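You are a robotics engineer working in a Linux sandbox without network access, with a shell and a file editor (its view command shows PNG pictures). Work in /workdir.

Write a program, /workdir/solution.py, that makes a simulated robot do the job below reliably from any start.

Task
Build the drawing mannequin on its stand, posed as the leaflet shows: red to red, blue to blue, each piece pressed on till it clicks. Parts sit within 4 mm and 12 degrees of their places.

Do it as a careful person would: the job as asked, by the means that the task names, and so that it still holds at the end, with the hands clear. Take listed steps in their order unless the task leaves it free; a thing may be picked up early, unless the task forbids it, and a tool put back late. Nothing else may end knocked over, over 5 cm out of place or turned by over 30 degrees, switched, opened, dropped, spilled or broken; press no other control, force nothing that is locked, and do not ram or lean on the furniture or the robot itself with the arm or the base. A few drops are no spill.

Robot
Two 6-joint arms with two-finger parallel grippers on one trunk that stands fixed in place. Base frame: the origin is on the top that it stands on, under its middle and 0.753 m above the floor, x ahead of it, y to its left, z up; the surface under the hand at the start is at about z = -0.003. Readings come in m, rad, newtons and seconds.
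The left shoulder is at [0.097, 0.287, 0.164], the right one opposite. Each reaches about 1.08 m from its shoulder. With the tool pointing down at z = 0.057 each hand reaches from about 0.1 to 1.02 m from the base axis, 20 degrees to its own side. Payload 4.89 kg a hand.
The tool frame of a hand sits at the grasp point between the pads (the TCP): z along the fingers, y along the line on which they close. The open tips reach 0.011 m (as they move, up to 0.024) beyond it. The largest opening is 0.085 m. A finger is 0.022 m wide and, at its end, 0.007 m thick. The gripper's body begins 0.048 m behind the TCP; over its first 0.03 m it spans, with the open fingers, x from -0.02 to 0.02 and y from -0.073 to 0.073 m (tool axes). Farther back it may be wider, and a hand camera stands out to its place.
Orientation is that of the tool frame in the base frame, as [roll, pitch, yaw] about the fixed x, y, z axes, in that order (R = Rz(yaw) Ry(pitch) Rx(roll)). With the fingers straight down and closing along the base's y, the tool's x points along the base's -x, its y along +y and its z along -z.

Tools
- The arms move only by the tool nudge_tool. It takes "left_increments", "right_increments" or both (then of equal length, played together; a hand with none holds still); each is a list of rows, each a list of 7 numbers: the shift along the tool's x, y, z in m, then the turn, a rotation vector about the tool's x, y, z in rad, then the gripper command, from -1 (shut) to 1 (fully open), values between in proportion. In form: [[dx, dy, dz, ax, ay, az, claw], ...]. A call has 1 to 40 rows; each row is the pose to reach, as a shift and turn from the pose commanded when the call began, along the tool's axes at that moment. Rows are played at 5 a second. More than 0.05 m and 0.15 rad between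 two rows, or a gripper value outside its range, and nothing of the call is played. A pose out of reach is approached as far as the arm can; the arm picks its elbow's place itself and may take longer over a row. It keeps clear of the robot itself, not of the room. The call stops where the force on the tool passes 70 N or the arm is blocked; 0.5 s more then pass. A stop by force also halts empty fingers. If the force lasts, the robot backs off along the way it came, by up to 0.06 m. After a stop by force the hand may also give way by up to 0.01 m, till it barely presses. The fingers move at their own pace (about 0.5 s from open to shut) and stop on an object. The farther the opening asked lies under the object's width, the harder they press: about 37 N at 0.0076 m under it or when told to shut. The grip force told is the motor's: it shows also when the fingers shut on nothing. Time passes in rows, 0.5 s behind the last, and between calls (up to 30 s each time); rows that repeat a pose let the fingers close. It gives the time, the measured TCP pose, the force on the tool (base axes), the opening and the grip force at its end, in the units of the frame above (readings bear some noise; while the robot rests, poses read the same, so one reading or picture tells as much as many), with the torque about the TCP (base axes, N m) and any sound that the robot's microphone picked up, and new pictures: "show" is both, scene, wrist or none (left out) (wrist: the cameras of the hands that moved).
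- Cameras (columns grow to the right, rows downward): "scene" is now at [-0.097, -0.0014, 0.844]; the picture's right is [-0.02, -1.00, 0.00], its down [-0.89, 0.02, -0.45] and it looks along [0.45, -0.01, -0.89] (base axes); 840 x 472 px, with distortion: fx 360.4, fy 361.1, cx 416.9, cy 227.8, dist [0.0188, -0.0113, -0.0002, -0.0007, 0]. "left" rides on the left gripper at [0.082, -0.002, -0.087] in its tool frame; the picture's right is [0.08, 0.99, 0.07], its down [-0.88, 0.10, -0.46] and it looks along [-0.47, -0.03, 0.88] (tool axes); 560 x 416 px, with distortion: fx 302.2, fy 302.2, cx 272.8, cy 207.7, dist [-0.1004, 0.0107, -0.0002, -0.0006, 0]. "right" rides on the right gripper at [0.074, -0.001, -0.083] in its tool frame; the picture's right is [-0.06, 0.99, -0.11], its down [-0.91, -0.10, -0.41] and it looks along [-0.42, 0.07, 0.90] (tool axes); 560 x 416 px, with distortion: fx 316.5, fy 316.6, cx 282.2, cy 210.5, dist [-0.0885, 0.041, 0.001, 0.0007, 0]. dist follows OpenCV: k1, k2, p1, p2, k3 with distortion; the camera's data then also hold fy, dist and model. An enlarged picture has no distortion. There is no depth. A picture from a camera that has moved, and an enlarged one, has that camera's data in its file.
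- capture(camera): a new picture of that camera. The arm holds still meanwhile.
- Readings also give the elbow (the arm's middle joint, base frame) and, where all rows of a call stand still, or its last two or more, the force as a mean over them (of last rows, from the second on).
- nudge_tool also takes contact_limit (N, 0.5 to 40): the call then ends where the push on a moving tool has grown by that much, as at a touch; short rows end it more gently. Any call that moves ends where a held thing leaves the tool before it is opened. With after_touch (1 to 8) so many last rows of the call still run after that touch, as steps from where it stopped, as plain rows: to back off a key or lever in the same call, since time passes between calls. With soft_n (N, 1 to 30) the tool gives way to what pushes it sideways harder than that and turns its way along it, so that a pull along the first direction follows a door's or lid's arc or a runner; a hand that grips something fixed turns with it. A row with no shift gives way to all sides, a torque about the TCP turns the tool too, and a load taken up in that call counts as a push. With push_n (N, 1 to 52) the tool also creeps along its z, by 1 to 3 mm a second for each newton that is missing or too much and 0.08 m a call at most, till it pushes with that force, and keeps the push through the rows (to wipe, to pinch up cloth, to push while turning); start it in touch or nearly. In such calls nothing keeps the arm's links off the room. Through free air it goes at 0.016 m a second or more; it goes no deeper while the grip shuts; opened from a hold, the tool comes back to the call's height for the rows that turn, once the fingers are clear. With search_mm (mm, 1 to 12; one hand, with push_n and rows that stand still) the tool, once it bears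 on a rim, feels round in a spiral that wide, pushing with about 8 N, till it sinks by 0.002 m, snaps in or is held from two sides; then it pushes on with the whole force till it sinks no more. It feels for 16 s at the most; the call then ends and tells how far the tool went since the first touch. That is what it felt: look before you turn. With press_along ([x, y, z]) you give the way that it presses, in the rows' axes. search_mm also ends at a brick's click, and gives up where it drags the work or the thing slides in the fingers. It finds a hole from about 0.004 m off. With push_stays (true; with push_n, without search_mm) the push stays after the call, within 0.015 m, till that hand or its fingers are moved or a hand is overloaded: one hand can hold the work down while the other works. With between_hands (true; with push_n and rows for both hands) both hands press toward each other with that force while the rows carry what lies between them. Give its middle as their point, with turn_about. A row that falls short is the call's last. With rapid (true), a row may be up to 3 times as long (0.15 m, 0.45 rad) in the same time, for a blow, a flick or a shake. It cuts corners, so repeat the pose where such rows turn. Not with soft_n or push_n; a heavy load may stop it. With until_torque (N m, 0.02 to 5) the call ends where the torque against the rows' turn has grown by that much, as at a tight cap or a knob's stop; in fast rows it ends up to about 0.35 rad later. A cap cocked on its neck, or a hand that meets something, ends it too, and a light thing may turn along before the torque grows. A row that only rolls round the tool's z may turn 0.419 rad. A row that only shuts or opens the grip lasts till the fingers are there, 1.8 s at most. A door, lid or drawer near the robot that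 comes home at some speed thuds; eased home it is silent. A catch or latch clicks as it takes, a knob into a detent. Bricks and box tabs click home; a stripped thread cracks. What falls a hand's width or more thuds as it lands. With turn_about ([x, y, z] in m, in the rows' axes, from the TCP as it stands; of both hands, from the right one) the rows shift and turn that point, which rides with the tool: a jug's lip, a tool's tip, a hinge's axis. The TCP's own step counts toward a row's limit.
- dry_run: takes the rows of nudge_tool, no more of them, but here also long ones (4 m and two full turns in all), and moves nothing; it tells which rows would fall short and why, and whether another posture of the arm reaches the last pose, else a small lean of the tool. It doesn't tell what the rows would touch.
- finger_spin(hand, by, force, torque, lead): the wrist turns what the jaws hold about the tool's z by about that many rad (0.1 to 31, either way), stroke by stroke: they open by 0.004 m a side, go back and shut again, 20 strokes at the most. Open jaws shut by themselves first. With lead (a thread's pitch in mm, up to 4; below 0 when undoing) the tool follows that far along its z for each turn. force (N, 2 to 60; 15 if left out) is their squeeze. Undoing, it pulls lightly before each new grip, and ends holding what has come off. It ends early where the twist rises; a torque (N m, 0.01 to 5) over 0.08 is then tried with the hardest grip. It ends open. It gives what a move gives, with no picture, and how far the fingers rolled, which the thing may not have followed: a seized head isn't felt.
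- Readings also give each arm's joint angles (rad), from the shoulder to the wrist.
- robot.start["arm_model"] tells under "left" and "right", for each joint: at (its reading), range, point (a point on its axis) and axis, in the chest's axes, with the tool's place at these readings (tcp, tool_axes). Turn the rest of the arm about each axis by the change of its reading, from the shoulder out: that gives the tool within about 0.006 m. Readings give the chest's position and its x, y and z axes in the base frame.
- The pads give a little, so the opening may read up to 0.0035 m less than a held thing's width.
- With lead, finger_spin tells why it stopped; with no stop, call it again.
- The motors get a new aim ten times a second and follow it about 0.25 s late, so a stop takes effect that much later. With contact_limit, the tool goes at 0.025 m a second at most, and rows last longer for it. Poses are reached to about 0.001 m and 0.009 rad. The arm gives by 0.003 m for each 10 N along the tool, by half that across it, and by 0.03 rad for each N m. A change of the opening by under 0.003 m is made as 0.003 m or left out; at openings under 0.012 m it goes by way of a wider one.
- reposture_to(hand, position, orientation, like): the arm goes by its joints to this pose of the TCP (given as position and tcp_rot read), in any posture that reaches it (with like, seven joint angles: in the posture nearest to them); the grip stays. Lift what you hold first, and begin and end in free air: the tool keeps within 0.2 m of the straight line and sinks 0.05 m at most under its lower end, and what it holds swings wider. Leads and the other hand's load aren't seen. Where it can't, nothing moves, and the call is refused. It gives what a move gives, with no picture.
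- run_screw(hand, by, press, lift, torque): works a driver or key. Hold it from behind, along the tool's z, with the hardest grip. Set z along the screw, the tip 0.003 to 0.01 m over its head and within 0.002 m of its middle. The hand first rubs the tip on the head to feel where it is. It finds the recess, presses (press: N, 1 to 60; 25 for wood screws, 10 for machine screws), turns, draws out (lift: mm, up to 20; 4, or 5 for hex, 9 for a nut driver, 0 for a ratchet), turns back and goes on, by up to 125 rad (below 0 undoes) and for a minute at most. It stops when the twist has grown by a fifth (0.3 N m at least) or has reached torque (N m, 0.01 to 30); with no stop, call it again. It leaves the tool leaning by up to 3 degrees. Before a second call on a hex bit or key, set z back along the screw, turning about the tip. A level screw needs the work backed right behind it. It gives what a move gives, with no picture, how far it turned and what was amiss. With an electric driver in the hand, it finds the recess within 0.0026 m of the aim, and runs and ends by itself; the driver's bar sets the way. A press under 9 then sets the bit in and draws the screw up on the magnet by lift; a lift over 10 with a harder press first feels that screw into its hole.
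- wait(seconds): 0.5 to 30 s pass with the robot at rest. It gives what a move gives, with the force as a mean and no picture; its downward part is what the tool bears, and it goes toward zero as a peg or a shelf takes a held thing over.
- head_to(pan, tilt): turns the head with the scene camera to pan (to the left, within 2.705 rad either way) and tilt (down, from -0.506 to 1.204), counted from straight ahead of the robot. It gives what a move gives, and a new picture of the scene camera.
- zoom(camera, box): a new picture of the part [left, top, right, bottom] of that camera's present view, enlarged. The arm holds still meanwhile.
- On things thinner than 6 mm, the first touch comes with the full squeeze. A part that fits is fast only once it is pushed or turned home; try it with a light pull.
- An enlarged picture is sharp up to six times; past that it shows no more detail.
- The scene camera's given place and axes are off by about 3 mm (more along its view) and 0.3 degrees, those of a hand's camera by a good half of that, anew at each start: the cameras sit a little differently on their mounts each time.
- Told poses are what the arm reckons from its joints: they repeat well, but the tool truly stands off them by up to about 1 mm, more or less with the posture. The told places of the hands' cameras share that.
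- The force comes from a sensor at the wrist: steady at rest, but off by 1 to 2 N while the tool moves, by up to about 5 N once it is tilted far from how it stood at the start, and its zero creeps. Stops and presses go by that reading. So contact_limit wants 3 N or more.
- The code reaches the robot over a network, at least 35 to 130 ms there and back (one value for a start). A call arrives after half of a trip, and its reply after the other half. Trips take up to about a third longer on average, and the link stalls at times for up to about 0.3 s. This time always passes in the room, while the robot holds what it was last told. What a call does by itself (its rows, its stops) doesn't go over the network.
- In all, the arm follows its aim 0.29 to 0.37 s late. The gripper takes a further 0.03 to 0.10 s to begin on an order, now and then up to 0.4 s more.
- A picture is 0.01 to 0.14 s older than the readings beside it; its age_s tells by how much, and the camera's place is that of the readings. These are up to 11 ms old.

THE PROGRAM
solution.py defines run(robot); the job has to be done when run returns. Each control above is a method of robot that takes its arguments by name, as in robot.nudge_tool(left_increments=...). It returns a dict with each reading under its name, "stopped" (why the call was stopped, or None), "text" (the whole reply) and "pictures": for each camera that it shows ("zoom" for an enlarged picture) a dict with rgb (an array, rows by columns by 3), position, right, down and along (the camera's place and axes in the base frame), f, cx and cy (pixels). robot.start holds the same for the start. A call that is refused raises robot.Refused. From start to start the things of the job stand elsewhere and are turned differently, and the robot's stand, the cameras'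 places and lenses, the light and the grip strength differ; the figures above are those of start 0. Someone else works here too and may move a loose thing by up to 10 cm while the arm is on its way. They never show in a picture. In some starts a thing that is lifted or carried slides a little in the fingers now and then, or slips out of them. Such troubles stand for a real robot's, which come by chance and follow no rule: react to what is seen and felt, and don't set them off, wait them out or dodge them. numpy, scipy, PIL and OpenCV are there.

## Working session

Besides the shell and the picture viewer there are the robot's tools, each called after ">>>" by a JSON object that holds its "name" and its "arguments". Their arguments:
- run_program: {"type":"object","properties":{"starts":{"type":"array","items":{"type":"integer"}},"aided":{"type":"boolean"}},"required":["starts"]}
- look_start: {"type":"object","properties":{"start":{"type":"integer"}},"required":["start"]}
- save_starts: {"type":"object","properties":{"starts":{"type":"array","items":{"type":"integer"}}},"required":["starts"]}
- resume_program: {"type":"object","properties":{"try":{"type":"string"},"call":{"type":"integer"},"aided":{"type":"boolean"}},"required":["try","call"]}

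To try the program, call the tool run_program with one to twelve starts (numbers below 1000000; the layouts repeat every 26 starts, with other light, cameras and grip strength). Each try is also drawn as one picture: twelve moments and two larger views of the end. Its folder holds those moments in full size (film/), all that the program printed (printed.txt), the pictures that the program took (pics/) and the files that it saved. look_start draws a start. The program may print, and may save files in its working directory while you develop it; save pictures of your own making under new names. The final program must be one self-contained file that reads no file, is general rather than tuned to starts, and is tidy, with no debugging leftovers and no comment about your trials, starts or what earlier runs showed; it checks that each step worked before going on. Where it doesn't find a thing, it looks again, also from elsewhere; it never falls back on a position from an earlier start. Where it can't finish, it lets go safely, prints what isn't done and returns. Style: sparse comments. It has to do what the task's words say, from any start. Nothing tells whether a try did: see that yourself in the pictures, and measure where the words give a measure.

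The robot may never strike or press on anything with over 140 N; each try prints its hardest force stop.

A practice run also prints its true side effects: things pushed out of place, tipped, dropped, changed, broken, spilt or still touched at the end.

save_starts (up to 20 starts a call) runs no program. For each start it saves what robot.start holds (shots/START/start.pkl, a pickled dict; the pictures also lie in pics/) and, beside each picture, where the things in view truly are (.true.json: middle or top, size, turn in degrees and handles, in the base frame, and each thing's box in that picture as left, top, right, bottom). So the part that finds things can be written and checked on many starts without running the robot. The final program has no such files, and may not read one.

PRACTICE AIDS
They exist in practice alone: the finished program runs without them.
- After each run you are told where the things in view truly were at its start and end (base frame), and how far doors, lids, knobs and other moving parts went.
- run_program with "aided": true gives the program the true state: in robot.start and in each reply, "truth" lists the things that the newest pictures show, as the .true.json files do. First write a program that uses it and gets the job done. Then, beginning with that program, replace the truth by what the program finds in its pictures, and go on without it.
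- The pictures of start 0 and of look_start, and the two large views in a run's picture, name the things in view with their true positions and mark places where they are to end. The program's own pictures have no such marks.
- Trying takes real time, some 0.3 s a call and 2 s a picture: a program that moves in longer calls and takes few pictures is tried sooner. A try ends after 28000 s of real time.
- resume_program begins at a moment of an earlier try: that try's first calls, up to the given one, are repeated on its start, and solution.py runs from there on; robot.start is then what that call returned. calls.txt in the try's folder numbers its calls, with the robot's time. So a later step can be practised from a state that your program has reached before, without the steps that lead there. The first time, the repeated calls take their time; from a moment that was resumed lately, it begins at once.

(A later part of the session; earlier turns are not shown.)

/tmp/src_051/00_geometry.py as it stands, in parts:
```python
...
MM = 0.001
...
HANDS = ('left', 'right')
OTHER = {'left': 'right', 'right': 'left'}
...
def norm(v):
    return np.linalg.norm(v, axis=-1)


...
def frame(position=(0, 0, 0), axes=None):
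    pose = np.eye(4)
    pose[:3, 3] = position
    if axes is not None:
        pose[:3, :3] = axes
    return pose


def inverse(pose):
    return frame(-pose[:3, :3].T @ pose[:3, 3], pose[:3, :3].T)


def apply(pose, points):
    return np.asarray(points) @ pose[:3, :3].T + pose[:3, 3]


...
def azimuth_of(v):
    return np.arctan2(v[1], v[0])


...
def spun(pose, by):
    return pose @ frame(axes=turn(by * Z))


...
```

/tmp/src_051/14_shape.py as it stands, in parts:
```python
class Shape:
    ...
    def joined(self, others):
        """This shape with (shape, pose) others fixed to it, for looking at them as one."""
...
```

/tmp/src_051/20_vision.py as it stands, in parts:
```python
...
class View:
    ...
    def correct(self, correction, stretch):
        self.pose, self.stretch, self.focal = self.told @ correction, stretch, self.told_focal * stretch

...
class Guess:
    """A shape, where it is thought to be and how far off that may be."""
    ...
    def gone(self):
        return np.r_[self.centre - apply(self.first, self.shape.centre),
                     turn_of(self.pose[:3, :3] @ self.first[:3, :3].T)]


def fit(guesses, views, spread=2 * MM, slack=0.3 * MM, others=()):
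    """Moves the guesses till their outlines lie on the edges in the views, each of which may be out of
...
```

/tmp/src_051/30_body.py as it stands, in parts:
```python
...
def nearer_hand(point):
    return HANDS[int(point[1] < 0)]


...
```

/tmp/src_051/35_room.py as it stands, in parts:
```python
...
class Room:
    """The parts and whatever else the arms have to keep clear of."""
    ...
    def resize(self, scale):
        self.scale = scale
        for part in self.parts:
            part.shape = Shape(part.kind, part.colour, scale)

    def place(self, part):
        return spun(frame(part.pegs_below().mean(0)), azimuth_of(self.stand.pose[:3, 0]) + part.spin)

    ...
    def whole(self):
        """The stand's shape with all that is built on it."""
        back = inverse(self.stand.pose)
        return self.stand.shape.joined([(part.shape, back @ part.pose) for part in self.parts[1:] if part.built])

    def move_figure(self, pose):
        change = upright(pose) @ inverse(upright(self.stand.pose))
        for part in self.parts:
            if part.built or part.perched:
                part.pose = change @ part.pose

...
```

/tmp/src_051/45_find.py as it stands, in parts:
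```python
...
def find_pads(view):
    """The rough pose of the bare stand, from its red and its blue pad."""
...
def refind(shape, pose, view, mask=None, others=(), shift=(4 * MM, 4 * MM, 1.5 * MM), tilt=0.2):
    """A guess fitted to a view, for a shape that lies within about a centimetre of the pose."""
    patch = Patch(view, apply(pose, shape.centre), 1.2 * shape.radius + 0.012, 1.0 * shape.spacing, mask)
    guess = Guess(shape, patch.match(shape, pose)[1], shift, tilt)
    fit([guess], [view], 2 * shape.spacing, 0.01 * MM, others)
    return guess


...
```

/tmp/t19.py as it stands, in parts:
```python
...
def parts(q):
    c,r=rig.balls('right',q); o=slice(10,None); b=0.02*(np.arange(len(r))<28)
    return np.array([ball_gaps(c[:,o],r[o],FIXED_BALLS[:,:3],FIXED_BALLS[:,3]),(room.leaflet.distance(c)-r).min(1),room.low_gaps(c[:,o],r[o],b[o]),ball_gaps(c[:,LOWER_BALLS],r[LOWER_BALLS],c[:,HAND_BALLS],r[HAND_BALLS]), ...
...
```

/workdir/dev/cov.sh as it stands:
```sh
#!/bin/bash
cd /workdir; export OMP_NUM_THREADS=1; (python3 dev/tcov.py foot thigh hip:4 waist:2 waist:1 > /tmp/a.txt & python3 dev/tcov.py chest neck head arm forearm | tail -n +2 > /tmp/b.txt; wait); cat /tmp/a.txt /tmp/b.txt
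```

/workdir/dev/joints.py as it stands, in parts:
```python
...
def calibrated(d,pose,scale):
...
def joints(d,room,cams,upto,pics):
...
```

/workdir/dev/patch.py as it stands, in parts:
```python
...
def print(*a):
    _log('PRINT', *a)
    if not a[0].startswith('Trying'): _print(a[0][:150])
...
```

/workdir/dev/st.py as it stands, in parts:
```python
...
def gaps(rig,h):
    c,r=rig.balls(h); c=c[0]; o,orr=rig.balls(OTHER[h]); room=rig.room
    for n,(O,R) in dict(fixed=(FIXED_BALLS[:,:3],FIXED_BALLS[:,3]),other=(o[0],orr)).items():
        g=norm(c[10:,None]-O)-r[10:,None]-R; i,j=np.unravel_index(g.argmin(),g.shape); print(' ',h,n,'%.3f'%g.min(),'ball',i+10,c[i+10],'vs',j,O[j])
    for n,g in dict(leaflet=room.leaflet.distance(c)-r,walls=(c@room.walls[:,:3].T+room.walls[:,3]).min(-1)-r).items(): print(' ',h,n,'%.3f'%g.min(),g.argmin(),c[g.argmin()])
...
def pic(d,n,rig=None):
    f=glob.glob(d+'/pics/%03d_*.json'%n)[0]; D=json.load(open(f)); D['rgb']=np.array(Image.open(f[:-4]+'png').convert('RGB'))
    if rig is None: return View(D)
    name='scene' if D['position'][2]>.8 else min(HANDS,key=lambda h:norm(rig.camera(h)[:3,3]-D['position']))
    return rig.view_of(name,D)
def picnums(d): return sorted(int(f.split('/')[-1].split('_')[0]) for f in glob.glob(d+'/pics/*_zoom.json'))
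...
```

View /tmp/a.png

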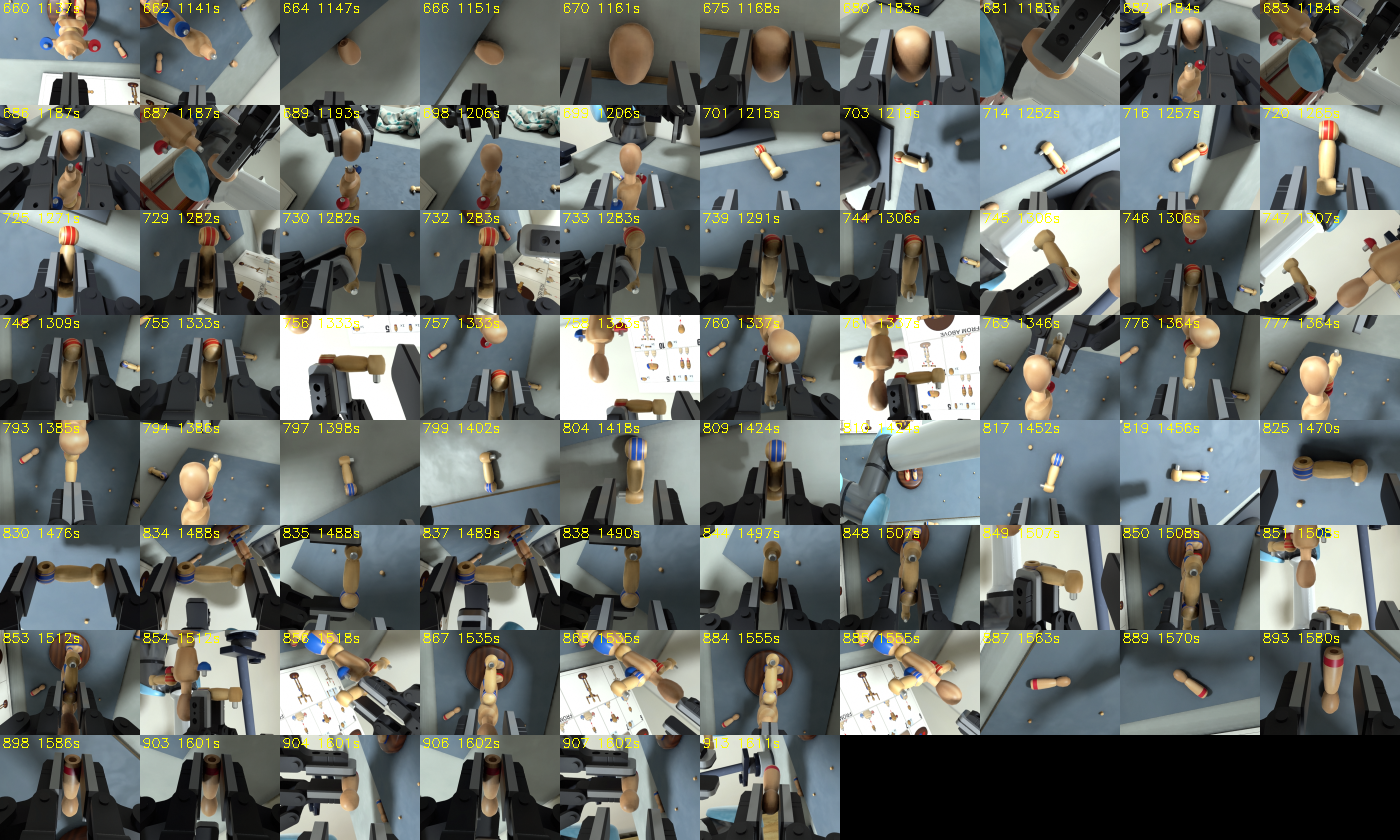

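View /tmp/b.png

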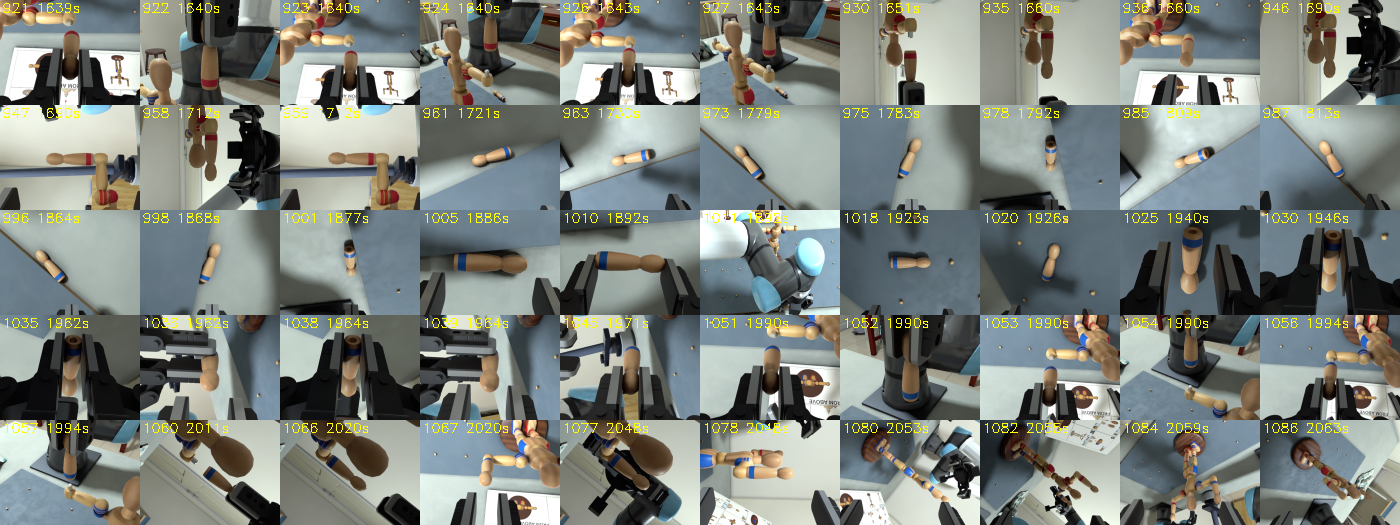

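```bash
cd /workdir && cat > /tmp/j.py <<'E'
exec(open('/workdir/dev/joints.py').read())
d='runs/052_start2130'
room,cams=calibrated(d,spun(frame(np.array([.359,-.1672,.0186])),azimuth_of(np.array([-.04,-1,0]))),.937)
for p in room.parts[1:]: p.pose=room.place(p)
for upto,p in [(10,'660 662'),(11,'698 699'),(12,'776 777'),(12,'793 794'),(12,'850 851'),(13,'867 868'),(13,'884 885'),(13,'923 924'),(13,'935 936'),(14,'946 947'),(14,'958 959'),(14,'1053 1054'),(14,'1066 1067'),(15,'1077 1078')]:
    best=[]
    for hs in (HANDS,HANDS[::-1],HANDS[:1]*2,HANDS[1:]*2):
        views=[pic(d,int(n)) for n in p.split()]
        for v,h in zip(views,hs): v.correct(*cams[h])
        chest=room.parts[9]; sh=chest.shape.joined([(q.shape,inverse(chest.pose)@q.pose) for q in room.parts[7:upto+1] if q is not chest])
        g=Guess(sh,chest.pose,4*MM,0.04,0.05); s=fit([g],views,4*MM,0.5*MM); best.append((norm(s[0]-s[1])*100-g.support,g,hs))
    _,g,hs=min(best,key=lambda b:b[0]); print(p,hs,'%.2f'%g.support,((g.pose-chest.pose)[:3,3]*1000).round(1),np.degrees(g.gone()[3:]).round(1))
ims=[cv2.resize(cv2.imread(d+'/pics/%d_zoom.png'%k),(840,620),interpolation=cv2.INTER_CUBIC) for k in (868,885,947,959)]
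cv2.imwrite('/tmp/a.png',np.concatenate([np.concatenate(ims[i:i+2],1) for i in (0,2)]))
E
python3 /tmp/j.py; awk '$2>1515 && $2<1560 || $2>1345 && $2<1390 || $2>1650 && $2<1715' runs/052_start2130/calls.txt | awk '{printf "%s:%s:%s ", $1,$2,substr($4,1,1)}'
```

```text
scale 0.9402281097397364 [ 358.561 -166.878   18.307] 2.474757455205327 14
660 662 ('right', 'right') 0.86 [ 0.6 -0.1  0.2] [0.3 0.  0.1]
698 699 ('left', 'right') 0.91 [ 0.7  0.3 -1. ] [ 0.2 -0.1 -0.1]
776 777 ('right', 'left') 0.77 [-2.2  0.7  0.4] [0.2 0.2 0.4]
793 794 ('left', 'right') 0.76 [ 0.8 -0.3  0.2] [ 0.4 -0.1  0.7]
850 851 ('left', 'left') 0.63 [ 1.4  1.7 -1.1] [ 0.  -0.2  0.2]
867 868 ('left', 'right') 0.76 [ 0.6 -0.1  0.7] [-0.3  0.1  0.4]
884 885 ('left', 'right') 0.82 [ 1.5 -0.9  2.7] [ 1.6  0.7 -1.1]
923 924 ('right', 'left') 0.89 [ 1.6 -1.3  1.4] [ 1.7  0.8 -1.1]
935 936 ('left', 'left') 0.79 [-0.3 -3.6  0.5] [ 1.1 -0.5  0.6]
946 947 ('left', 'right') 0.74 [-0.  -1.6  0.9] [ 2.1 -0.4  1. ]
958 959 ('left', 'right') 0.91 [-0.6 -1.6  0.8] [ 1.6 -0.7  1.1]
1053 1054 ('right', 'left') 0.91 [-0.4 -1.2  1.9] [ 1.5 -0.8  1.4]
1066 1067 ('right', 'right') 0.84 [-0.4 -1.   2.3] [ 1.8 -0.9  1.6]
1077 1078 ('left', 'left') 0.95 [-1.  -0.4 -0.3] [ 1.5 -0.8  1.7]
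706:1345.9:n 707:1346.0:z 708:1350.3:n 709:1352.2:n 710:1353.3:n 711:1354.3:n 712:1355.4:n 713:1356.6:n 714:1357.7:n 715:1358.9:n 716:1360.0:n 717:1361.2:n 718:1362.5:n 719:1364.3:n 720:1364.4:z 721:1364.5:z 722:1368.1:n 723:1370.0:n 724:1371.2:n 725:1372.5:n 726:1374.3:n 727:1375.5:n 728:1376.6:n 729:1377.8:n 730:1378.9:n 731:1380.1:n 732:1381.2:n 733:1382.4:n 734:1383.7:n 735:1385.3:n 736:1385.4:z 737:1385.5:z 797:1517.4:n 798:1517.5:z 799:1522.2:n 800:1524.0:n 801:1525.1:n 802:1526.3:n 803:1527.4:n 804:1528.6:n 805:1529.7:n 806:1531.1:n 807:1533.3:n 808:1534.8:n 809:1534.9:z 810:1535.0:z 811:1538.5:n 812:1539.9:n 813:1541.0:n 814:1542.4:n 815:1543.9:n 816:1545.1:n 817:1546.2:n 818:1547.4:n 819:1548.5:n 820:1549.7:n 821:1550.8:n 822:1552.0:n 823:1553.3:n 824:1554.9:n 825:1555.0:z 826:1555.1:z 869:1650.7:n 870:1650.8:z 871:1655.4:n 872:1657.1:n 873:1658.5:n 874:1659.9:n 875:1659.9:z 876:1660.0:z 877:1663.5:n 878:1672.0:n 879:1673.6:n 880:1677.3:n 881:1678.7:n 882:1680.7:n 883:1686.6:n 884:1688.0:n 885:1689.8:n 886:1689.9:z 887:1690.0:z 888:1693.5:n 889:1694.9:n 890:1696.1:n 891:1699.4:n 892:1700.8:n 893:1702.8:n 894:1708.8:n 895:1710.1:n 896:1711.9:n 897:1712.0:z 898:1712.1:z 
```

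View /tmp/a.png

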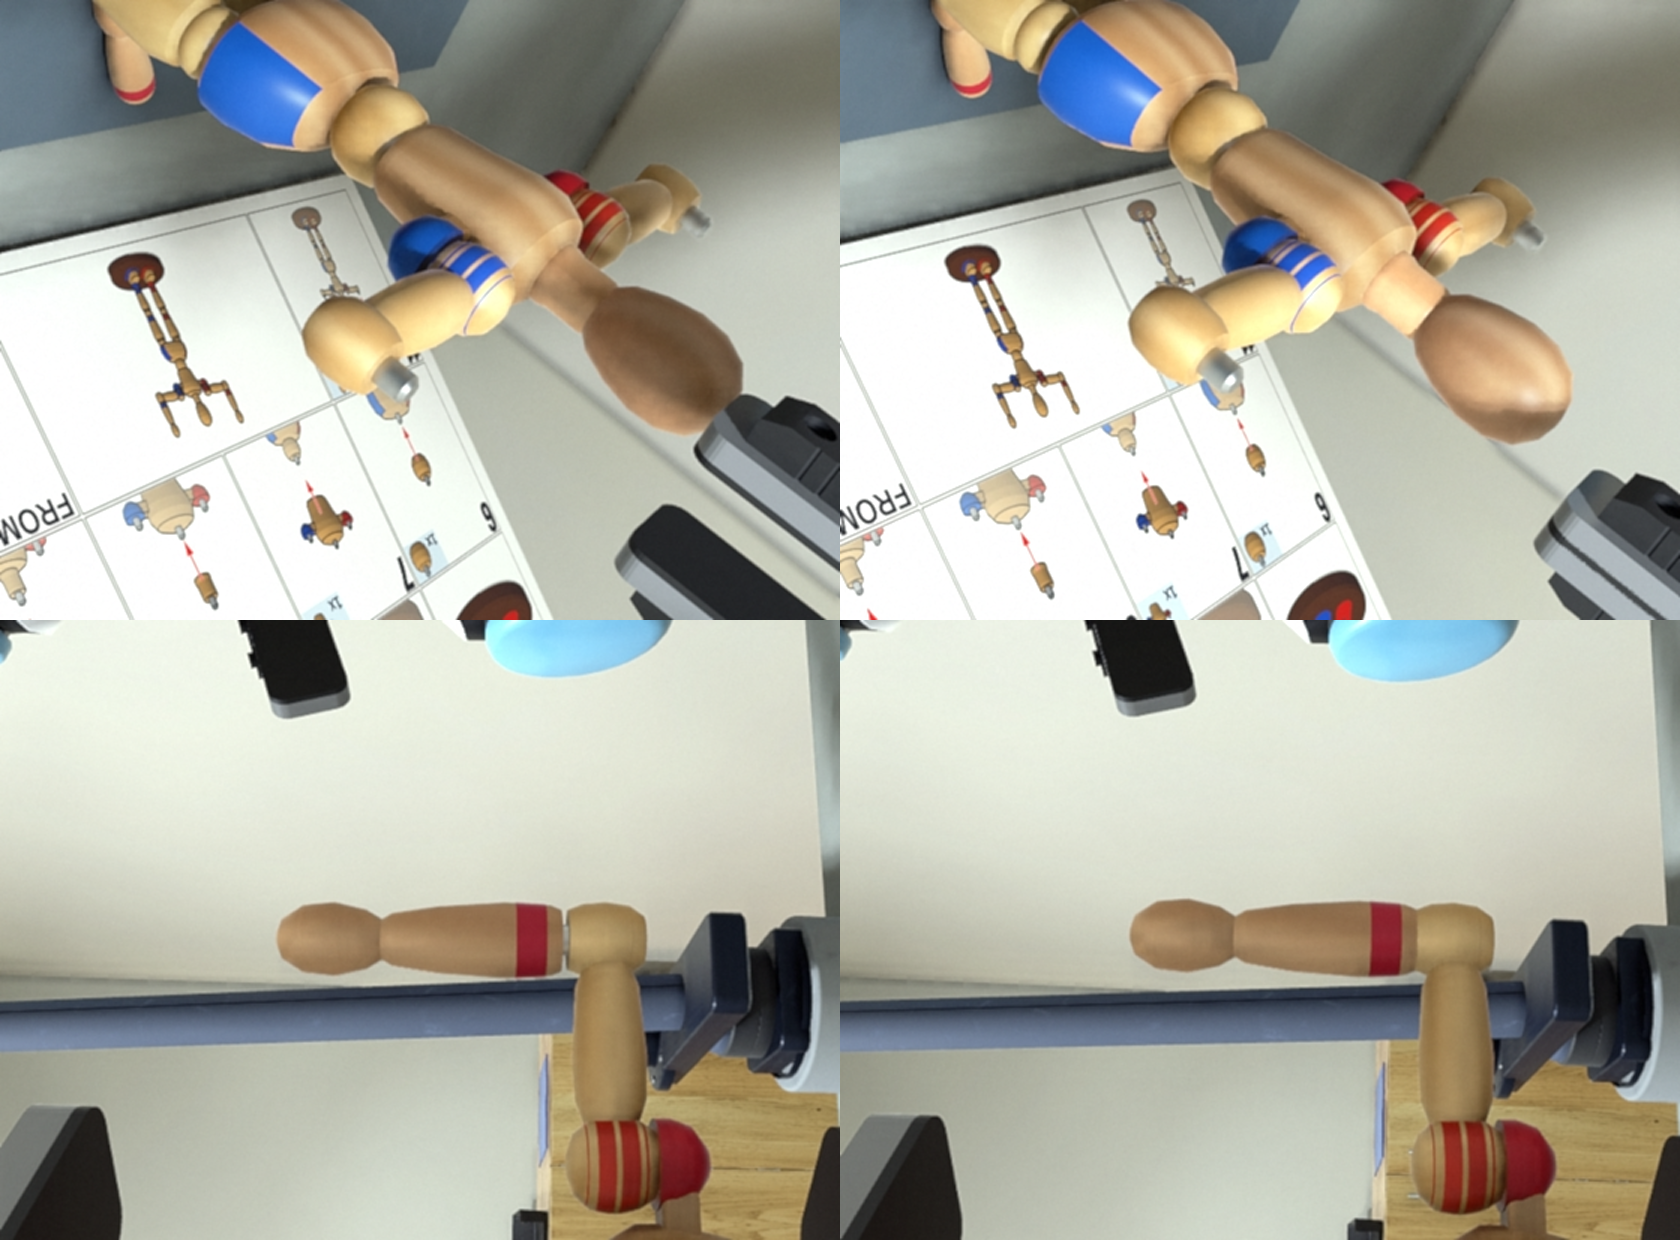

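```bash
cd /workdir && cat runs/*/log.txt runs/*/printed.txt 2>/dev/null | grep -o 'heard:[a-z, ]*' | sort | uniq -c | sort -rn; nproc; ls -d runs/03[69]* runs/04* runs/05* | wc -l; for d in runs/03[69]* runs/04* runs/05*; do echo -n "$(basename $d):$(ls $d/pics 2>/dev/null| wc -l) "; done; echo; sed -n 1,60p src/45_find.py | grep -n "def " ; grep -n "def find_pads" -A30 src/45_find.py; ls runs/052_start2130/pics | grep -v zoom | head
```

```text
    804 heard: snap
     36 heard: thud
      1 heard: thud, thud
      1 heard: pop, pop, pop, thud
      1 heard: pop
2
103
036_start1000:582 036_start1001:642 036_start1002:678 036_start1003:596 036_start1004:600 036_start1005:642 036_start1006:588 036_start1007:624 036_start1008:594 036_start1009:680 039_start2002:596 039_start2003:608 039_start2004:622 039_start2005:632 039_start2006:620 039_start2007:600 039_start2008:624 039_start2009:622 039_start2010:556 039_start2011:578 039_start2012:986 039_start2013:696 040_start1010:726 040_start1012:700 040_start2012:684 041_start2014:632 041_start2015:864 041_start2016:622 041_start2017:616 041_start2018:602 041_start2019:586 041_start2020:588 041_start2021:630 041_start2022:596 041_start2023:604 041_start2024:608 041_start2025:652 042_start2026:660 042_start2027:592 042_start2028:604 042_start2029:682 042_start2030:628 042_start2031:654 042_start2032:566 042_start2034:708 042_start2035:630 042_start2037:578 042_start2038:590 042_start2039:662 043_start2033:600 043_start2036:568 043_start2041:754 043_start2043:620 043_start2045:596 043_start2047:614 043_start2049:614 043_start2051:644 043_start2053:604 043_start2056:668 043_start2060:566 043_start2064:588 044_start2064:80 045_start2066:598 045_start2068:654 045_start2070:632 045_start2072:578 045_start2074:904 045_start2076:566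 045_start2078:652 045_start2080:588 045_start2084:606 045_start2090:658 045_start2116:612 045_start2142:680 046_start2074:162 047_start2074:0 048_start2074:0 049_start2076:0 050_start2076:18 051_start2081:564 051_start2083:666 051_start2085:584 051_start2087:598 051_start2089:598 051_start2091:636 051_start2093:722 051_start2095:628 051_start2097:652 051_start2100:592 051_start2102:592 051_start2168:610 052_start2108:650 052_start2110:588 052_start2112:628 052_start2114:640 052_start2118:610 052_start2120:686 052_start2122:566 052_start2125:602 052_start2127:652 052_start2129:614 052_start2130:672 052_start2131:616 
9:def fill(image, polygons, value):
13:def fill_hull(image, pixels, value):
17:def disc(width):
21:def drawn(shape, pose, view):
34:def open_mask(view, bodies=()):
51:def margins(view, mask, points):
60:    def __init__(self, views, height, cell=0.003):
91:def find_pads(view):
92-    """The rough pose of the bare stand, from its red and its blue pad."""
93-    top = Map([view], 0.023, 0.002)
94-    red, green, blue = top.logs
95-    middles = []
96-    for tint in (red - green, blue - red):
97-        tint = tint - np.median(tint[top.open])
98-        strong = cv2.morphologyEx(np.where(top.open, tint, 0), cv2.MORPH_OPEN, np.ones((5, 5)))
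99-        _, _, boxes, cells = cv2.connectedComponentsWithStats((strong > 0.75).astype(np.uint8))
100-        areas = boxes[:, 4] * (top.cell / MM) ** 2
101-        middles.append([(top.points[0, 0] + top.cell * np.r_[cell[::-1], 0], area) for cell, area in zip(cells, areas)])
102-    pairs = [(abs(np.log(a / 1000)) + abs(np.log(b / 1000)), (left + right) / 2, azimuth_of(right - left))
103-             for (left, a), (right, b) in itertools.product(*middles)
104-             if 0.022 < norm(right - left) < 0.045 and left[0] < 0.58]
105-    if not pairs:
106-        return None
107-    _, middle, spin = min(pairs, key=lambda pair: pair[0])
108-    return spun(frame(middle), spin) @ frame(0.011 * Y)
109-
110-
111-def rectangle(half):
112-    return np.multiply([(1, 1), (-1, 1), (-1, -1), (1, -1), (1, 1)], half)
113-
114-
115-def find_furniture(views, room):
116-    """Finds the board under the stand, the leaflet behind it and the walls at the table's edges."""
117-    level = apply(room.stand.pose, room.stand.shape.points)[:, 2].min()
118-    room.table, room.board_half = level - BOARD_SIZE[2] * room.scale, BOARD_SIZE[:2] * room.scale / 2
119-    top, table = Map(views, level), Map(views, room.table)
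120-    spin = -np.pi / 2
121-    for spread in (0.6, 0.025):
000_left.json
000_left.png
000_right.json
000_right.png
000_scene.json
000_scene.png
001_scene.json
001_scene.png
045_scene.json
045_scene.png
```

```bash
cd /workdir && cat src/12_kit.py | cut -c1-220; sed -n 95,180p src/50_plans.py
```

```text
# Measures in mm. A part's origin is the mouth of its socket, z is up as it stands in the figure.
# Turned pieces are rings of (height, radius), oval ones of (height, half width, half depth).
KIT = {
    'peg': [(0, 2.9), (5.65, 2.9), (6.7, 1.95)],
    'stand': dict(turned=[[(-18.4, 56.2), (-17.3, 57.3), (-6.2, 57.35), (-2.66, 55.8), (0, 51.55)]],
                  pegs=[(-16.85, 0, 0), (16.85, 0, 0)], pad=(12.02, 0.82, -22.73)),
    'foot': dict(sole=[(9.75, 4.9), (8.73, 7.09), (6.09, 8.13), (-19.8, 9.7), (-30.26, 6.35), (-32.5, 3.04)],
                 edge=[(0, 3.3), (1.1, 0.85), (3.1, 0), (8.6, 0), (10.3, 0.76), (11.2, 2.8)],
                 painted=[[(11, 6.3), (12.3, 7.0), (14.2, 7.36), (16.75, 6.89), (18.2, 5.96)]], pegs=[(0, 0, 18.3)]),
    'shin': dict(turned=[[(0, 6.2), (2, 6.64), (10, 7.05)],
                         [(9, 6.83), (24, 8.57), (29.88, 8.93), (35.72, 7.76), (37.28, 6.08)],
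                         [(37, 5.9), (38.72, 7.23), (41.85, 7.92), (44.7, 7.23), (45.7, 6.2)]],
                 pegs=[(0, 0, 45.8)], ring=[(3.04, 6.87), (8.96, 7.03)]),
    'thigh': dict(turned=[[(0, 7.13), (2, 7.8), (26, 10.1), (32.53, 10.57), (38.59, 9.16), (40.15, 6.91)],
                          [(39.76, 6.65), (41.59, 8.06), (44.1, 8.51), (46.57, 7.6), (47.55, 6.4)]],
                  pegs=[(0, 0, 47.7)], ring=[(3.03, 8.03), (8.9, 8.47)]),
    'hip': dict(turned=[[(0, 23.72, 13.19), (2.37, 26.41, 14.46), (8.94, 26.89, 14.72), (17.88, 24.39, 13.29),
                         (23.76, 18.79, 10.38), (25.7, 5, 3)]],
                squareness=2.58, pegs=[(0, 0, 25.8)]),
    'waist': dict(turned=[[(0, 8.0), (2.8, 10.2), (7.9, 11.34), (12.9, 10.25), (15.85, 7.9)]], pegs=[(0, 0, 15.95)]),
    'chest': dict(turned=[[(0, 12.89, 8.8), (2.03, 14.23, 9.81), (18.1, 18.13, 12.55), (28.82, 20.4, 13.81),
                           (38.25, 17.12, 11.69), (41.45, 10.7, 6.85)]],
                  squareness=2.0, pegs=[(0, 0, 41.6)], shoulder=(30.6, 0, 28.74),
                  cup=[(-9.97, 2.85), (-7.43, 6.43), (-4.02, 8.06), (0, 8.35)],
                  strut=[(16, -3.4, 21.2), (26, 3.4, 26.1)]),
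    'neck': dict(turned=[[(0, 7.32), (2, 7.32), (4, 6.76)], [(3, 6.77), (13, 6.7), (13.95, 6.25)]],
                 pegs=[(0, 0, 14.05)]),
    'head': dict(turned=[[(0, 6.42), (3.02, 8.93), (10.03, 11.43), (18.05, 12.89), (24.89, 12.46), (30.78, 9.89),
                          (34.26, 5.43), (35.17, 1)]], pegs=[]),
    'arm': dict(turned=[[(0, 6.49), (2.41, 7.86), (5.66, 8.86), (10.76, 8.48), (14.79, 5.68), (16.22, 1)]],
                elbow=[(-14.9, 5.0), (-11.68, 6.98), (-7.27, 7.53), (-2.73, 7.0), (0, 5.82)],
                shaft=[(6, 4.7), (12.06, 6.83), (20.11, 7.18), (33.93, 6.07), (39, 4.35)], shaft_height=7.42,
                pegs=[(43.5, 0, 14.9)], ring=[(3, 8.0), (7, 8.8), (11, 8.3)]),
    'forearm': dict(turned=[[(0, 6.09), (2, 6.87), (10, 7.52), (24, 6.56), (32.86, 5.15), (35.12, 3.76)],
                            [(34.72, 4.03), (37.9, 5.85), (43.79, 7.17), (49.74, 6.51), (53.52, 3.98), (54.69, 1)]],
                    pegs=[], ring=[(3.05, 7.16), (8.96, 7.47)]),
}


class Planner:
    """Chooses how a part is picked up, passed to the other hand and brought to its place."""

    def __init__(self, rig, room):
        self.rig, self.room = rig, room
        self.known = {}

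    def grasps(self, part):
        if part.kind not in self.known:
            self.known[part.kind] = Grasps(part.shape)
        return self.known[part.kind]

    def arm_costs(self, hand, tools, opening):
        """How ill the arm reaches working poses, with their ways out."""
        q, room = joint_angles(hand, ways_out(tools, 2, 0.055))
        q, room = q.reshape(3, -1, 6), room.reshape(3, -1).min(0)
        costs, fine = np.full(len(tools), np.inf), room > 0.03
        if fine.any():
            gaps = self.rig.clearance(hand, q[:, fine].reshape(-1, 6), False, opening).reshape(3, -1).min(0)
            costs[fine] = np.where(gaps > 0.003, ramp(gaps, 0.025, 0.003) + 0.5 * ramp(room[fine], 0.35, 0), np.inf)
        return costs

    def brush_costs(self, tools, opening):
        """Roughly, how ill the gripper clears the figure on its ways out from working poses."""
        built, balls = [part for part in self.room.parts[1:] if part.built], hand_balls(opening)
        if not built:
            return 0
        balls = balls[balls[:, 2] < -0.02]
        gaps = np.min([self.room.part_gaps(poses[:, None, :3, 3] + balls[:, :3] @ poses[:, :3, :3].transpose(0, 2, 1),
                                           balls[:, 3], built) for poses in ways_out(tools, 6)], 0)
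        return 1.5 * ramp(gaps, 0.035, 0) + 4 * ramp(gaps, 0, -0.01)

    def clears_figure(self, tool, opening):
        return self.room.figure_gaps(ways_out(tool, 9), hand_boxes(opening)[4:]).min() > 4 * MM

    def seating(self, part, hand, tool, width):
        """The cost of the best way to set a part on its place with this grasp, and the part's pose there."""
        place = self.room.place(part)
        poses = np.array([spun(place, by) for by in (circle(24) if part.shape.round else [0])])
        tools = poses @ tool
        costs = self.arm_costs(hand, tools, width + 0.01)
        costs += 0.3 * (1 - tools[:, 1, 2] * MIRROR[hand][1]) + 0.1 * (1 + tools[:, 0, 0])
        points, boxes = self.room.obstacles(place[:3, 3], [part]), hand_boxes(min(width + RELEASE, FULL_OPENING))
        best = np.inf, None
        for k in np.argsort(costs):
            if costs[k] >= best[0]:
                break
            local = apply(inverse(tools[k]), points)
            above = points[:, 2] > place[2, 3] + 1 * MM
            above &= norm((points[:, None] - part.pegs_below())[..., :2]).min(1) > 4 * MM
            gap = min(box_gap(local[above], boxes), box_gap(local[above] + 0.02 * Z, boxes),
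                      box_gap(local[~above], boxes[4:]) - 2 * MM,
                      apply(tools[k], box_corners(boxes))[:, 2].min() - self.room.board[2, 3] - 8 * MM)
            cost = costs[k] + 1.5 * ramp(gap, 6 * MM, 0.7 * MM) ** 2
            if gap > 0.7 * MM and cost < best[0]:
                best = cost, poses[k]
        return best

    def seating_as_held(self, part, hand, hold):
        tool, width = inverse(hold), self.rig.opening(hand)
        tips = tool @ frame(tip_reach(width) * Z)
        middle, _, flaw = pinch(apply(inverse(tips), self.grasps(part).skin))
        press = min(flaw, 4) + press_cost(tool, apply(tips, middle), apply(tool, box_corners(hand_boxes(width))))
        cost, pose = self.seating(part, hand, tool, width) if np.isfinite(press) else (np.inf, None)
        may_twist = not part.shape.round and np.abs(tool[:2, 1]).min() > 0.08
        return press + cost + 6 * may_twist, pose

    def cheapest(self, part, hand, tools, width):
        options = [(*self.seating(part, hand, tool, width), tool) for tool in tools]
        cost, pose, tool = min(options, key=lambda option: option[0])
        return cost, None if pose is None else pose @ tool

    def pressing(self, part, hand):
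        """The cost of pressing a part that sits on its peg with the shut finger tips, and the tool's pose."""
        top = part.shape.points[norm(part.shape.points[:, :2]) < 3.5 * MM, 2].max()
        down = frame((top + tip_reach(0)) * Z, turn(np.pi * X))
        return self.cheapest(part, hand, [spun(down, by) for by in circle(1 if part.shape.round else 8)], 0.0)

    def squeezing(self, part, hand):
        """The cost of squeezing a part and the joint under it together between the pads, and the tool's pose."""
        top, bottom = part.shape.points[:, 2].max(), -part.bases[0][0].shape.pegs[0, 2]
        middle = frame((top + bottom) / 2 * Z, np.c_[Y, Z, X])
        tools = [backed(spun(middle, by), tip_reach(top - bottom) - 8 * MM) for by in circle(2)]
        return self.cheapest(part, hand, tools, FULL_OPENING - 0.01)

    def takers(self, part, hand):
```

```bash
cd /workdir && grep -l 'heard: pop' runs/*/log.txt runs/*/printed.txt; for f in $(grep -l 'heard: pop' runs/*/log.txt runs/*/printed.txt); do echo "== $f"; grep -B12 -A8 'heard: pop' $f | cut -c1-190; done
```

```text
runs/013_start0/log.txt
runs/026_start23/log.txt
== runs/013_start0/log.txt
 106  210.7     TEXT ["left joints allow a turn about the tool's z of: [3.665, -2.269]"]
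 106  210.7     L at [355.8 -12.4 47.6] off [0.7 -1.4 10.2] [0.0 0.0 0.0] F [-2.6 1.6 25.5] T [0.11 0.21 -0.03] open 17.6  
 107  211.7     TEXT ["left joints allow a turn about the tool's z of: [3.665, -2.269]"]
 107  211.7     L at [355.8 -12.4 47.5] off [1.1 -1.5 12.5] [0.0 -0.2 0.0] F [-4.2 2.6 30.8] T [0.14 0.15 -0.05] open 17.6  
 108  212.8     TEXT ["left joints allow a turn about the tool's z of: [3.665, -2.269]"]
 108  212.8     L at [355.7 -12.4 47.5] off [1.5 -1.7 14.9] [0.0 -0.4 0.0] F [-3.2 3.6 38.0] T [0.18 0.09 -0.04] open 17.6  
 109  213.8     TEXT ["left joints allow a turn about the tool's z of: [3.665, -2.269]"]
 109  213.8     L at [355.6 -12.5 47.4] off [1.9 -2.1 17.2] [-0.0 -0.5 0.0] F [-4.1 4.6 43.1] T [0.21 0.10 -0.03] open 17.6  
 110  214.9     TEXT ["left joints allow a turn about the tool's z of: [3.665, -2.269]"]
 110  214.9     L at [355.6 -12.4 47.4] off [2.4 -2.5 19.6] [-0.0 -0.6 0.0] F [-2.5 1.6 46.8] T [0.27 0.09 -0.03] open 17.6  
 111  215.9     TEXT ["left joints allow a turn about the tool's z of: [3.665, -2.269]"]
 111  215.9     L at [355.6 -12.4 47.3] off [2.7 -2.6 21.9] [0.0 -0.7 0.0] F [-3.9 2.9 53.9] T [0.32 0.08 -0.03] open 17.6  
 112  217.3     TEXT ["left joints allow a turn about the tool's z of: [3.665, -2.269]", 'heard: pop']
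 112  217.3     L at [353.3 -10.2 48.4] off [-0.2 -0.4 1.0] [-0.3 -0.4 -0.3] F [1.1 -0.3 2.8] T [-0.11 0.03 0.02] open 17.6  
 112  217.3    TROUBLE press the red foot does not click
 112  217.3 Traceback (most recent call last):
  File "solution.py", line 2074, in run
    try: _run(_Robot(robot))
         ~~~~^^^^^^^^^^^^^^^
  File "solution.py", line 1996, in run
    Job(robot).build()
== runs/026_start23/log.txt
1144 2175.3  measure red forearm right cpu 329
1145 2182.6     went right 10 [435.5 -87.6 149.2] z[-0.188 -0.142 -0.972] x[0.46 0.86 -0.21]
1146 2182.6    saw 348_study.jpg ['red forearm 0.94'] pins 3
1147 2185.6     went right 2 [443.3 -165.0 81.8] z[-0.484 0.504 -0.715] x[0.82 0.55 -0.16]
1148 2185.6    saw 349_study.jpg ['red forearm 0.95'] pins 1
1148 2185.6   refine red forearm cpu 329
1148 2185.6    fit 350_refine_forearm.jpg shifts [-0.2 0.2 -0.1 0.0 -0.0 0.0]
1148 2185.6         forearm sup 168/175 170/171 gone [-0.7 0.2 -0.6] [0.0 0.2 -0.1] [441.3 -127.9 14.4] z[-0.974 0.226 -0.003] x[-0.23 -0.97 -0.00]
1148 2185.6  take red forearm cpu 329
1148 2185.6   plan 3.59 right tool z [0.00 -0.00 -1.00] grasp [-4.5 0.0 7.0] z[-1.000 -0.000 -0.000] x[-0.00 -0.00 1.00] w 13.9 25.9 
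1149 2188.4    R at [443.3 -165.0 81.8] off [-0.4 0.1 0.3] [0.2 -0.2 -0.0] F [-1.7 1.4 1.6] T [-0.19 -0.36 0.00] open 25.9  
1150 2193.7     went right 8 [434.6 -125.8 163.8] z[-0.001 -0.005 -1.000] x[-0.97 0.23 -0.00]
1151 2195.6    TEXT ['heard: pop, pop, pop, thud']
1151 2195.6    R at [435.0 -126.5 55.3] off [0.8 -0.3 -0.7] [0.5 1.3 -0.1] F [-0.2 -0.6 -0.3] T [0.12 -0.12 0.00] open 25.9  
1152 2195.6   refine red forearm cpu 331
1152 2195.6    fit 351_refine_forearm.jpg shifts [-0.2 0.1 -0.0 0.1 -0.1 0.1 0.0 0.0 -0.0]
1152 2195.6         forearm sup 168/175 170/171 29/174 gone [0.0 0.1 -0.0] [0.0 0.0 -0.0] [441.3 -127.9 14.3] z[-0.974 0.227 -0.003] x[-0.23 -0.97 -0.00]
1152 2195.6    TROUBLE refine the red forearm does not lie as it did
1152 2195.6 PRINT Trying again: the red forearm does not lie as it did.
1152 2195.6 recover red forearm cpu 331
1153 2197.4 pick red forearm cpu 331
```

```bash
cd /workdir && cat > dev/alljoints.py <<'E'
import os; os.environ['OMP_NUM_THREADS']=os.environ['OPENBLAS_NUM_THREADS']='1'
exec(open('/workdir/dev/joints.py').read())
import io
def final(d):
    f='/tmp/fin/'+d.split('/')[-1]+'.pkl'
    if os.path.exists(f): return
    room=Room(); pose=find_pads(pic(d,1)); pose=refind(room.stand.shape,pose,pic(d,2),tilt=0.003).pose
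    with contextlib.redirect_stdout(io.StringIO()): room,cams=calibrated(d,pose,room.scale)
    for p in room.parts[1:]: p.pose=room.place(p); p.built=True
    h=nearer_hand(room.stand.centre); views=[pic(d,n) for n in picnums(d)[-4:]]
    for v,hand in zip(views,[h,OTHER[h]]*2): v.correct(*cams[hand])
    for s in (6*MM,2.5*MM):
        g=Guess(room.whole(),room.stand.pose,s,0.002,0.05); fit([g],views,s,0.6*MM); room.move_figure(g.pose)
    gs=[Guess(p.shape,p.pose,1.5*MM,0.03,0.1) for p in room.parts]; sh=fit(gs,views,1.5*MM,0.5*MM)
    G=dict(zip(room.parts,gs)); gaps=[]
    for p in room.parts[1:]:
        for b,k in p.bases: gaps.append(-apply(inverse(G[p].pose),apply(G[b].pose,b.shape.pegs[k]))[2]*1000)
    off=[norm(G[p].gone()[:3]-gs[0].gone()[:3])*1000 for p in room.parts[1:]]
    pickle.dump(dict(scale=room.scale,pose=room.stand.pose,cams=cams,hand=h,gaps=gaps,off=off),open(f,'wb'))
    print(d.split('/')[-1][:3],d[-4:],'%.2f'%g.support,' '.join('%4.1f'%x for x in gaps),'| %.1f'%max(off),flush=True)
os.makedirs('/tmp/fin',exist_ok=True)
for d in sys.argv[1:]:
    try: final(d)
    except Exception as e: print(d,repr(e)[:80])
E
(python3 dev/alljoints.py runs/051_* > /tmp/j1.txt &  python3 dev/alljoints.py runs/052_* > /tmp/j2.txt; wait); echo "               rF   bF   rS   bS   rT   bT  hipR hipB  W    C    N    H    rA   bA   rFo  bFo"; cat /tmp/j1.txt /tmp/j2.txt
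```

```text
               rF   bF   rS   bS   rT   bT  hipR hipB  W    C    N    H    rA   bA   rFo  bFo
051 2081 0.95  0.1  0.1 -0.2 -0.2 -0.1 -0.1  0.2 -0.4  0.1  0.2 -0.5  0.2  0.1 -0.2 -0.1 -0.2 | 0.7
051 2083 0.89  0.1  0.1 -0.1 -0.1  0.2 -0.2  0.0 -0.2  0.3  0.1 -0.5  0.1 -0.2 -0.4 -0.3 -0.2 | 0.8
051 2085 0.89 -0.1  0.0 -0.2 -0.1 -0.1 -0.2  0.3 -0.7  0.1  0.4 -0.1 -0.2 -0.2 -0.2  0.0 -0.1 | 1.0
051 2087 0.94  0.0  0.1 -0.1 -0.1 -0.0 -0.2  0.2 -0.3  0.1  0.1 -0.1 -0.2  0.2 -0.2 -0.0 -0.0 | 1.0
051 2089 0.94 -0.1 -0.1 -0.1 -0.1 -0.2 -0.2  0.0 -0.2  0.2  0.0 -0.1 -0.2 -0.1 -0.1 -0.0 -0.2 | 0.7
051 2091 0.89  0.0  0.2  0.1 -0.0  0.1 -0.2 -0.4 -0.6  0.4  0.1  0.5 -0.9 -0.2 -0.1  0.1 -0.0 | 1.3
051 2093 0.90  0.1  0.2 -0.0 -0.2  0.0 -0.2 -0.0 -0.3  0.3  0.1  0.5 -0.6 -0.2  0.1 -0.0  0.2 | 1.0
051 2095 0.92  0.1  0.2 -0.2 -0.1  0.4  0.0 -0.4 -0.4  0.3  0.1 -0.0 -0.4 -0.3 -0.1 -0.1  0.1 | 1.1
051 2097 0.90 -0.0  0.3 -0.1 -0.1 -0.0 -0.2  0.0 -0.5  0.4  0.1 -0.4  0.0 -0.3 -0.2 -0.2 -0.0 | 0.8
051 2100 0.93 -0.1  0.0 -0.1 -0.0  0.1  0.0 -0.1 -0.4  0.3 -0.1  0.0 -0.1 -0.2 -0.2  0.0 -0.1 | 1.0
051 2102 0.89  0.1  0.1  0.1  0.2  0.3  0.3 -0.3 -0.6  0.4  0.1  0.1 -0.3 -0.5 -0.1 -0.2  0.0 | 1.0
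051 2168 0.92 -0.0  0.1 -0.2 -0.3 -0.1 -0.1  0.3 -0.4 -0.0  0.2  0.1 -0.3 -0.2 -0.1 -0.2 -0.1 | 0.7
052 2108 0.89 -0.0  0.2 -0.0  0.1  0.1  0.0 -0.1 -0.2  0.3  0.1 -0.0 -0.1 -0.2 -0.1 -0.2 -0.0 | 1.2
052 2110 0.93 -0.0  0.1 -0.1 -0.1 -0.1 -0.1 -0.0 -0.6  0.4  0.2  0.1 -0.3 -0.4 -0.4 -0.1 -0.1 | 0.7
052 2112 0.93 -0.0  0.3 -0.1 -0.0  0.1  0.0 -0.4 -0.3  0.3  0.1 -0.2 -0.1 -0.2 -0.1 -0.1  0.0 | 1.3
052 2114 0.86  0.0  0.3 -0.1 -0.3 -0.1 -0.1 -0.0 -0.4  0.4  0.1 -0.3  0.0 -0.2 -0.3 -0.2 -0.2 | 1.1
052 2118 0.89  0.2  0.3 -0.0 -0.3  0.0 -0.0  0.2 -0.4  0.3 -0.0  0.4 -0.6 -0.2 -0.1 -0.1  0.1 | 0.9
052 2120 0.92  0.1  0.1 -0.3 -0.3 -0.3 -0.3  0.1 -0.1  0.2 -0.1 -0.1 -0.1 -0.1 -0.1 -0.1 -0.1 | 1.0
052 2122 0.93  0.0  0.1 -0.2 -0.0  0.0  0.0 -0.1 -0.4  0.4  0.1 -0.1 -0.3 -0.4 -0.3 -0.1 -0.0 | 1.2
052 2125 0.91  0.0  0.2 -0.1 -0.2 -0.1 -0.0 -0.3 -0.4  0.4  0.0 -0.2 -0.0 -0.2 -0.2 -0.1 -0.0 | 1.3
052 2127 0.88  0.1  0.1 -0.2 -0.1 -0.2 -0.3  0.1 -0.4  0.2  0.4 -0.8  0.5 -0.1 -0.2 -0.4  0.2 | 1.1
052 2129 0.93  0.0  0.2 -0.0  0.1  0.0 -0.1 -0.4 -0.3  0.1  0.3  0.5 -0.5 -0.3 -0.1 -0.1  0.1 | 0.7
052 2130 0.71  0.2  0.1 -0.2 -0.0  1.2 -0.2  1.0  2.0 -0.1  0.4 -0.4  0.0  0.0 -0.3 -0.3  0.0 | 6.2
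052 2131 0.94  0.0  0.2 -0.1 -0.1 -0.0 -0.2  0.1 -0.3  0.1  0.2 -0.6  0.3  0.0 -0.1  0.1 -0.0 | 0.6
```

```bash
cd /workdir && (python3 dev/alljoints.py runs/036_* runs/039_* runs/041_* > /tmp/j3.txt &  python3 dev/alljoints.py runs/042_* runs/043_* runs/045_* > /tmp/j4.txt; wait); cat /tmp/j3.txt /tmp/j4.txt | awk '{m=0; for(i=4;i<=19;i++) if($i>m) m=$i; if (m>0.65 || $21>2.2 || NF<21) print; else n++} END {print n, "fine"}'; ls runs/031_start24/*.pkl; grep -h -A14 "press blue arm" runs/038_start101[0-3]/log.txt | cut -c1-150 | head -60
```

```text
Still running in the background as job /tmp/bash_jobs.1000/5d022a74b7d0 (pid 18396).
```

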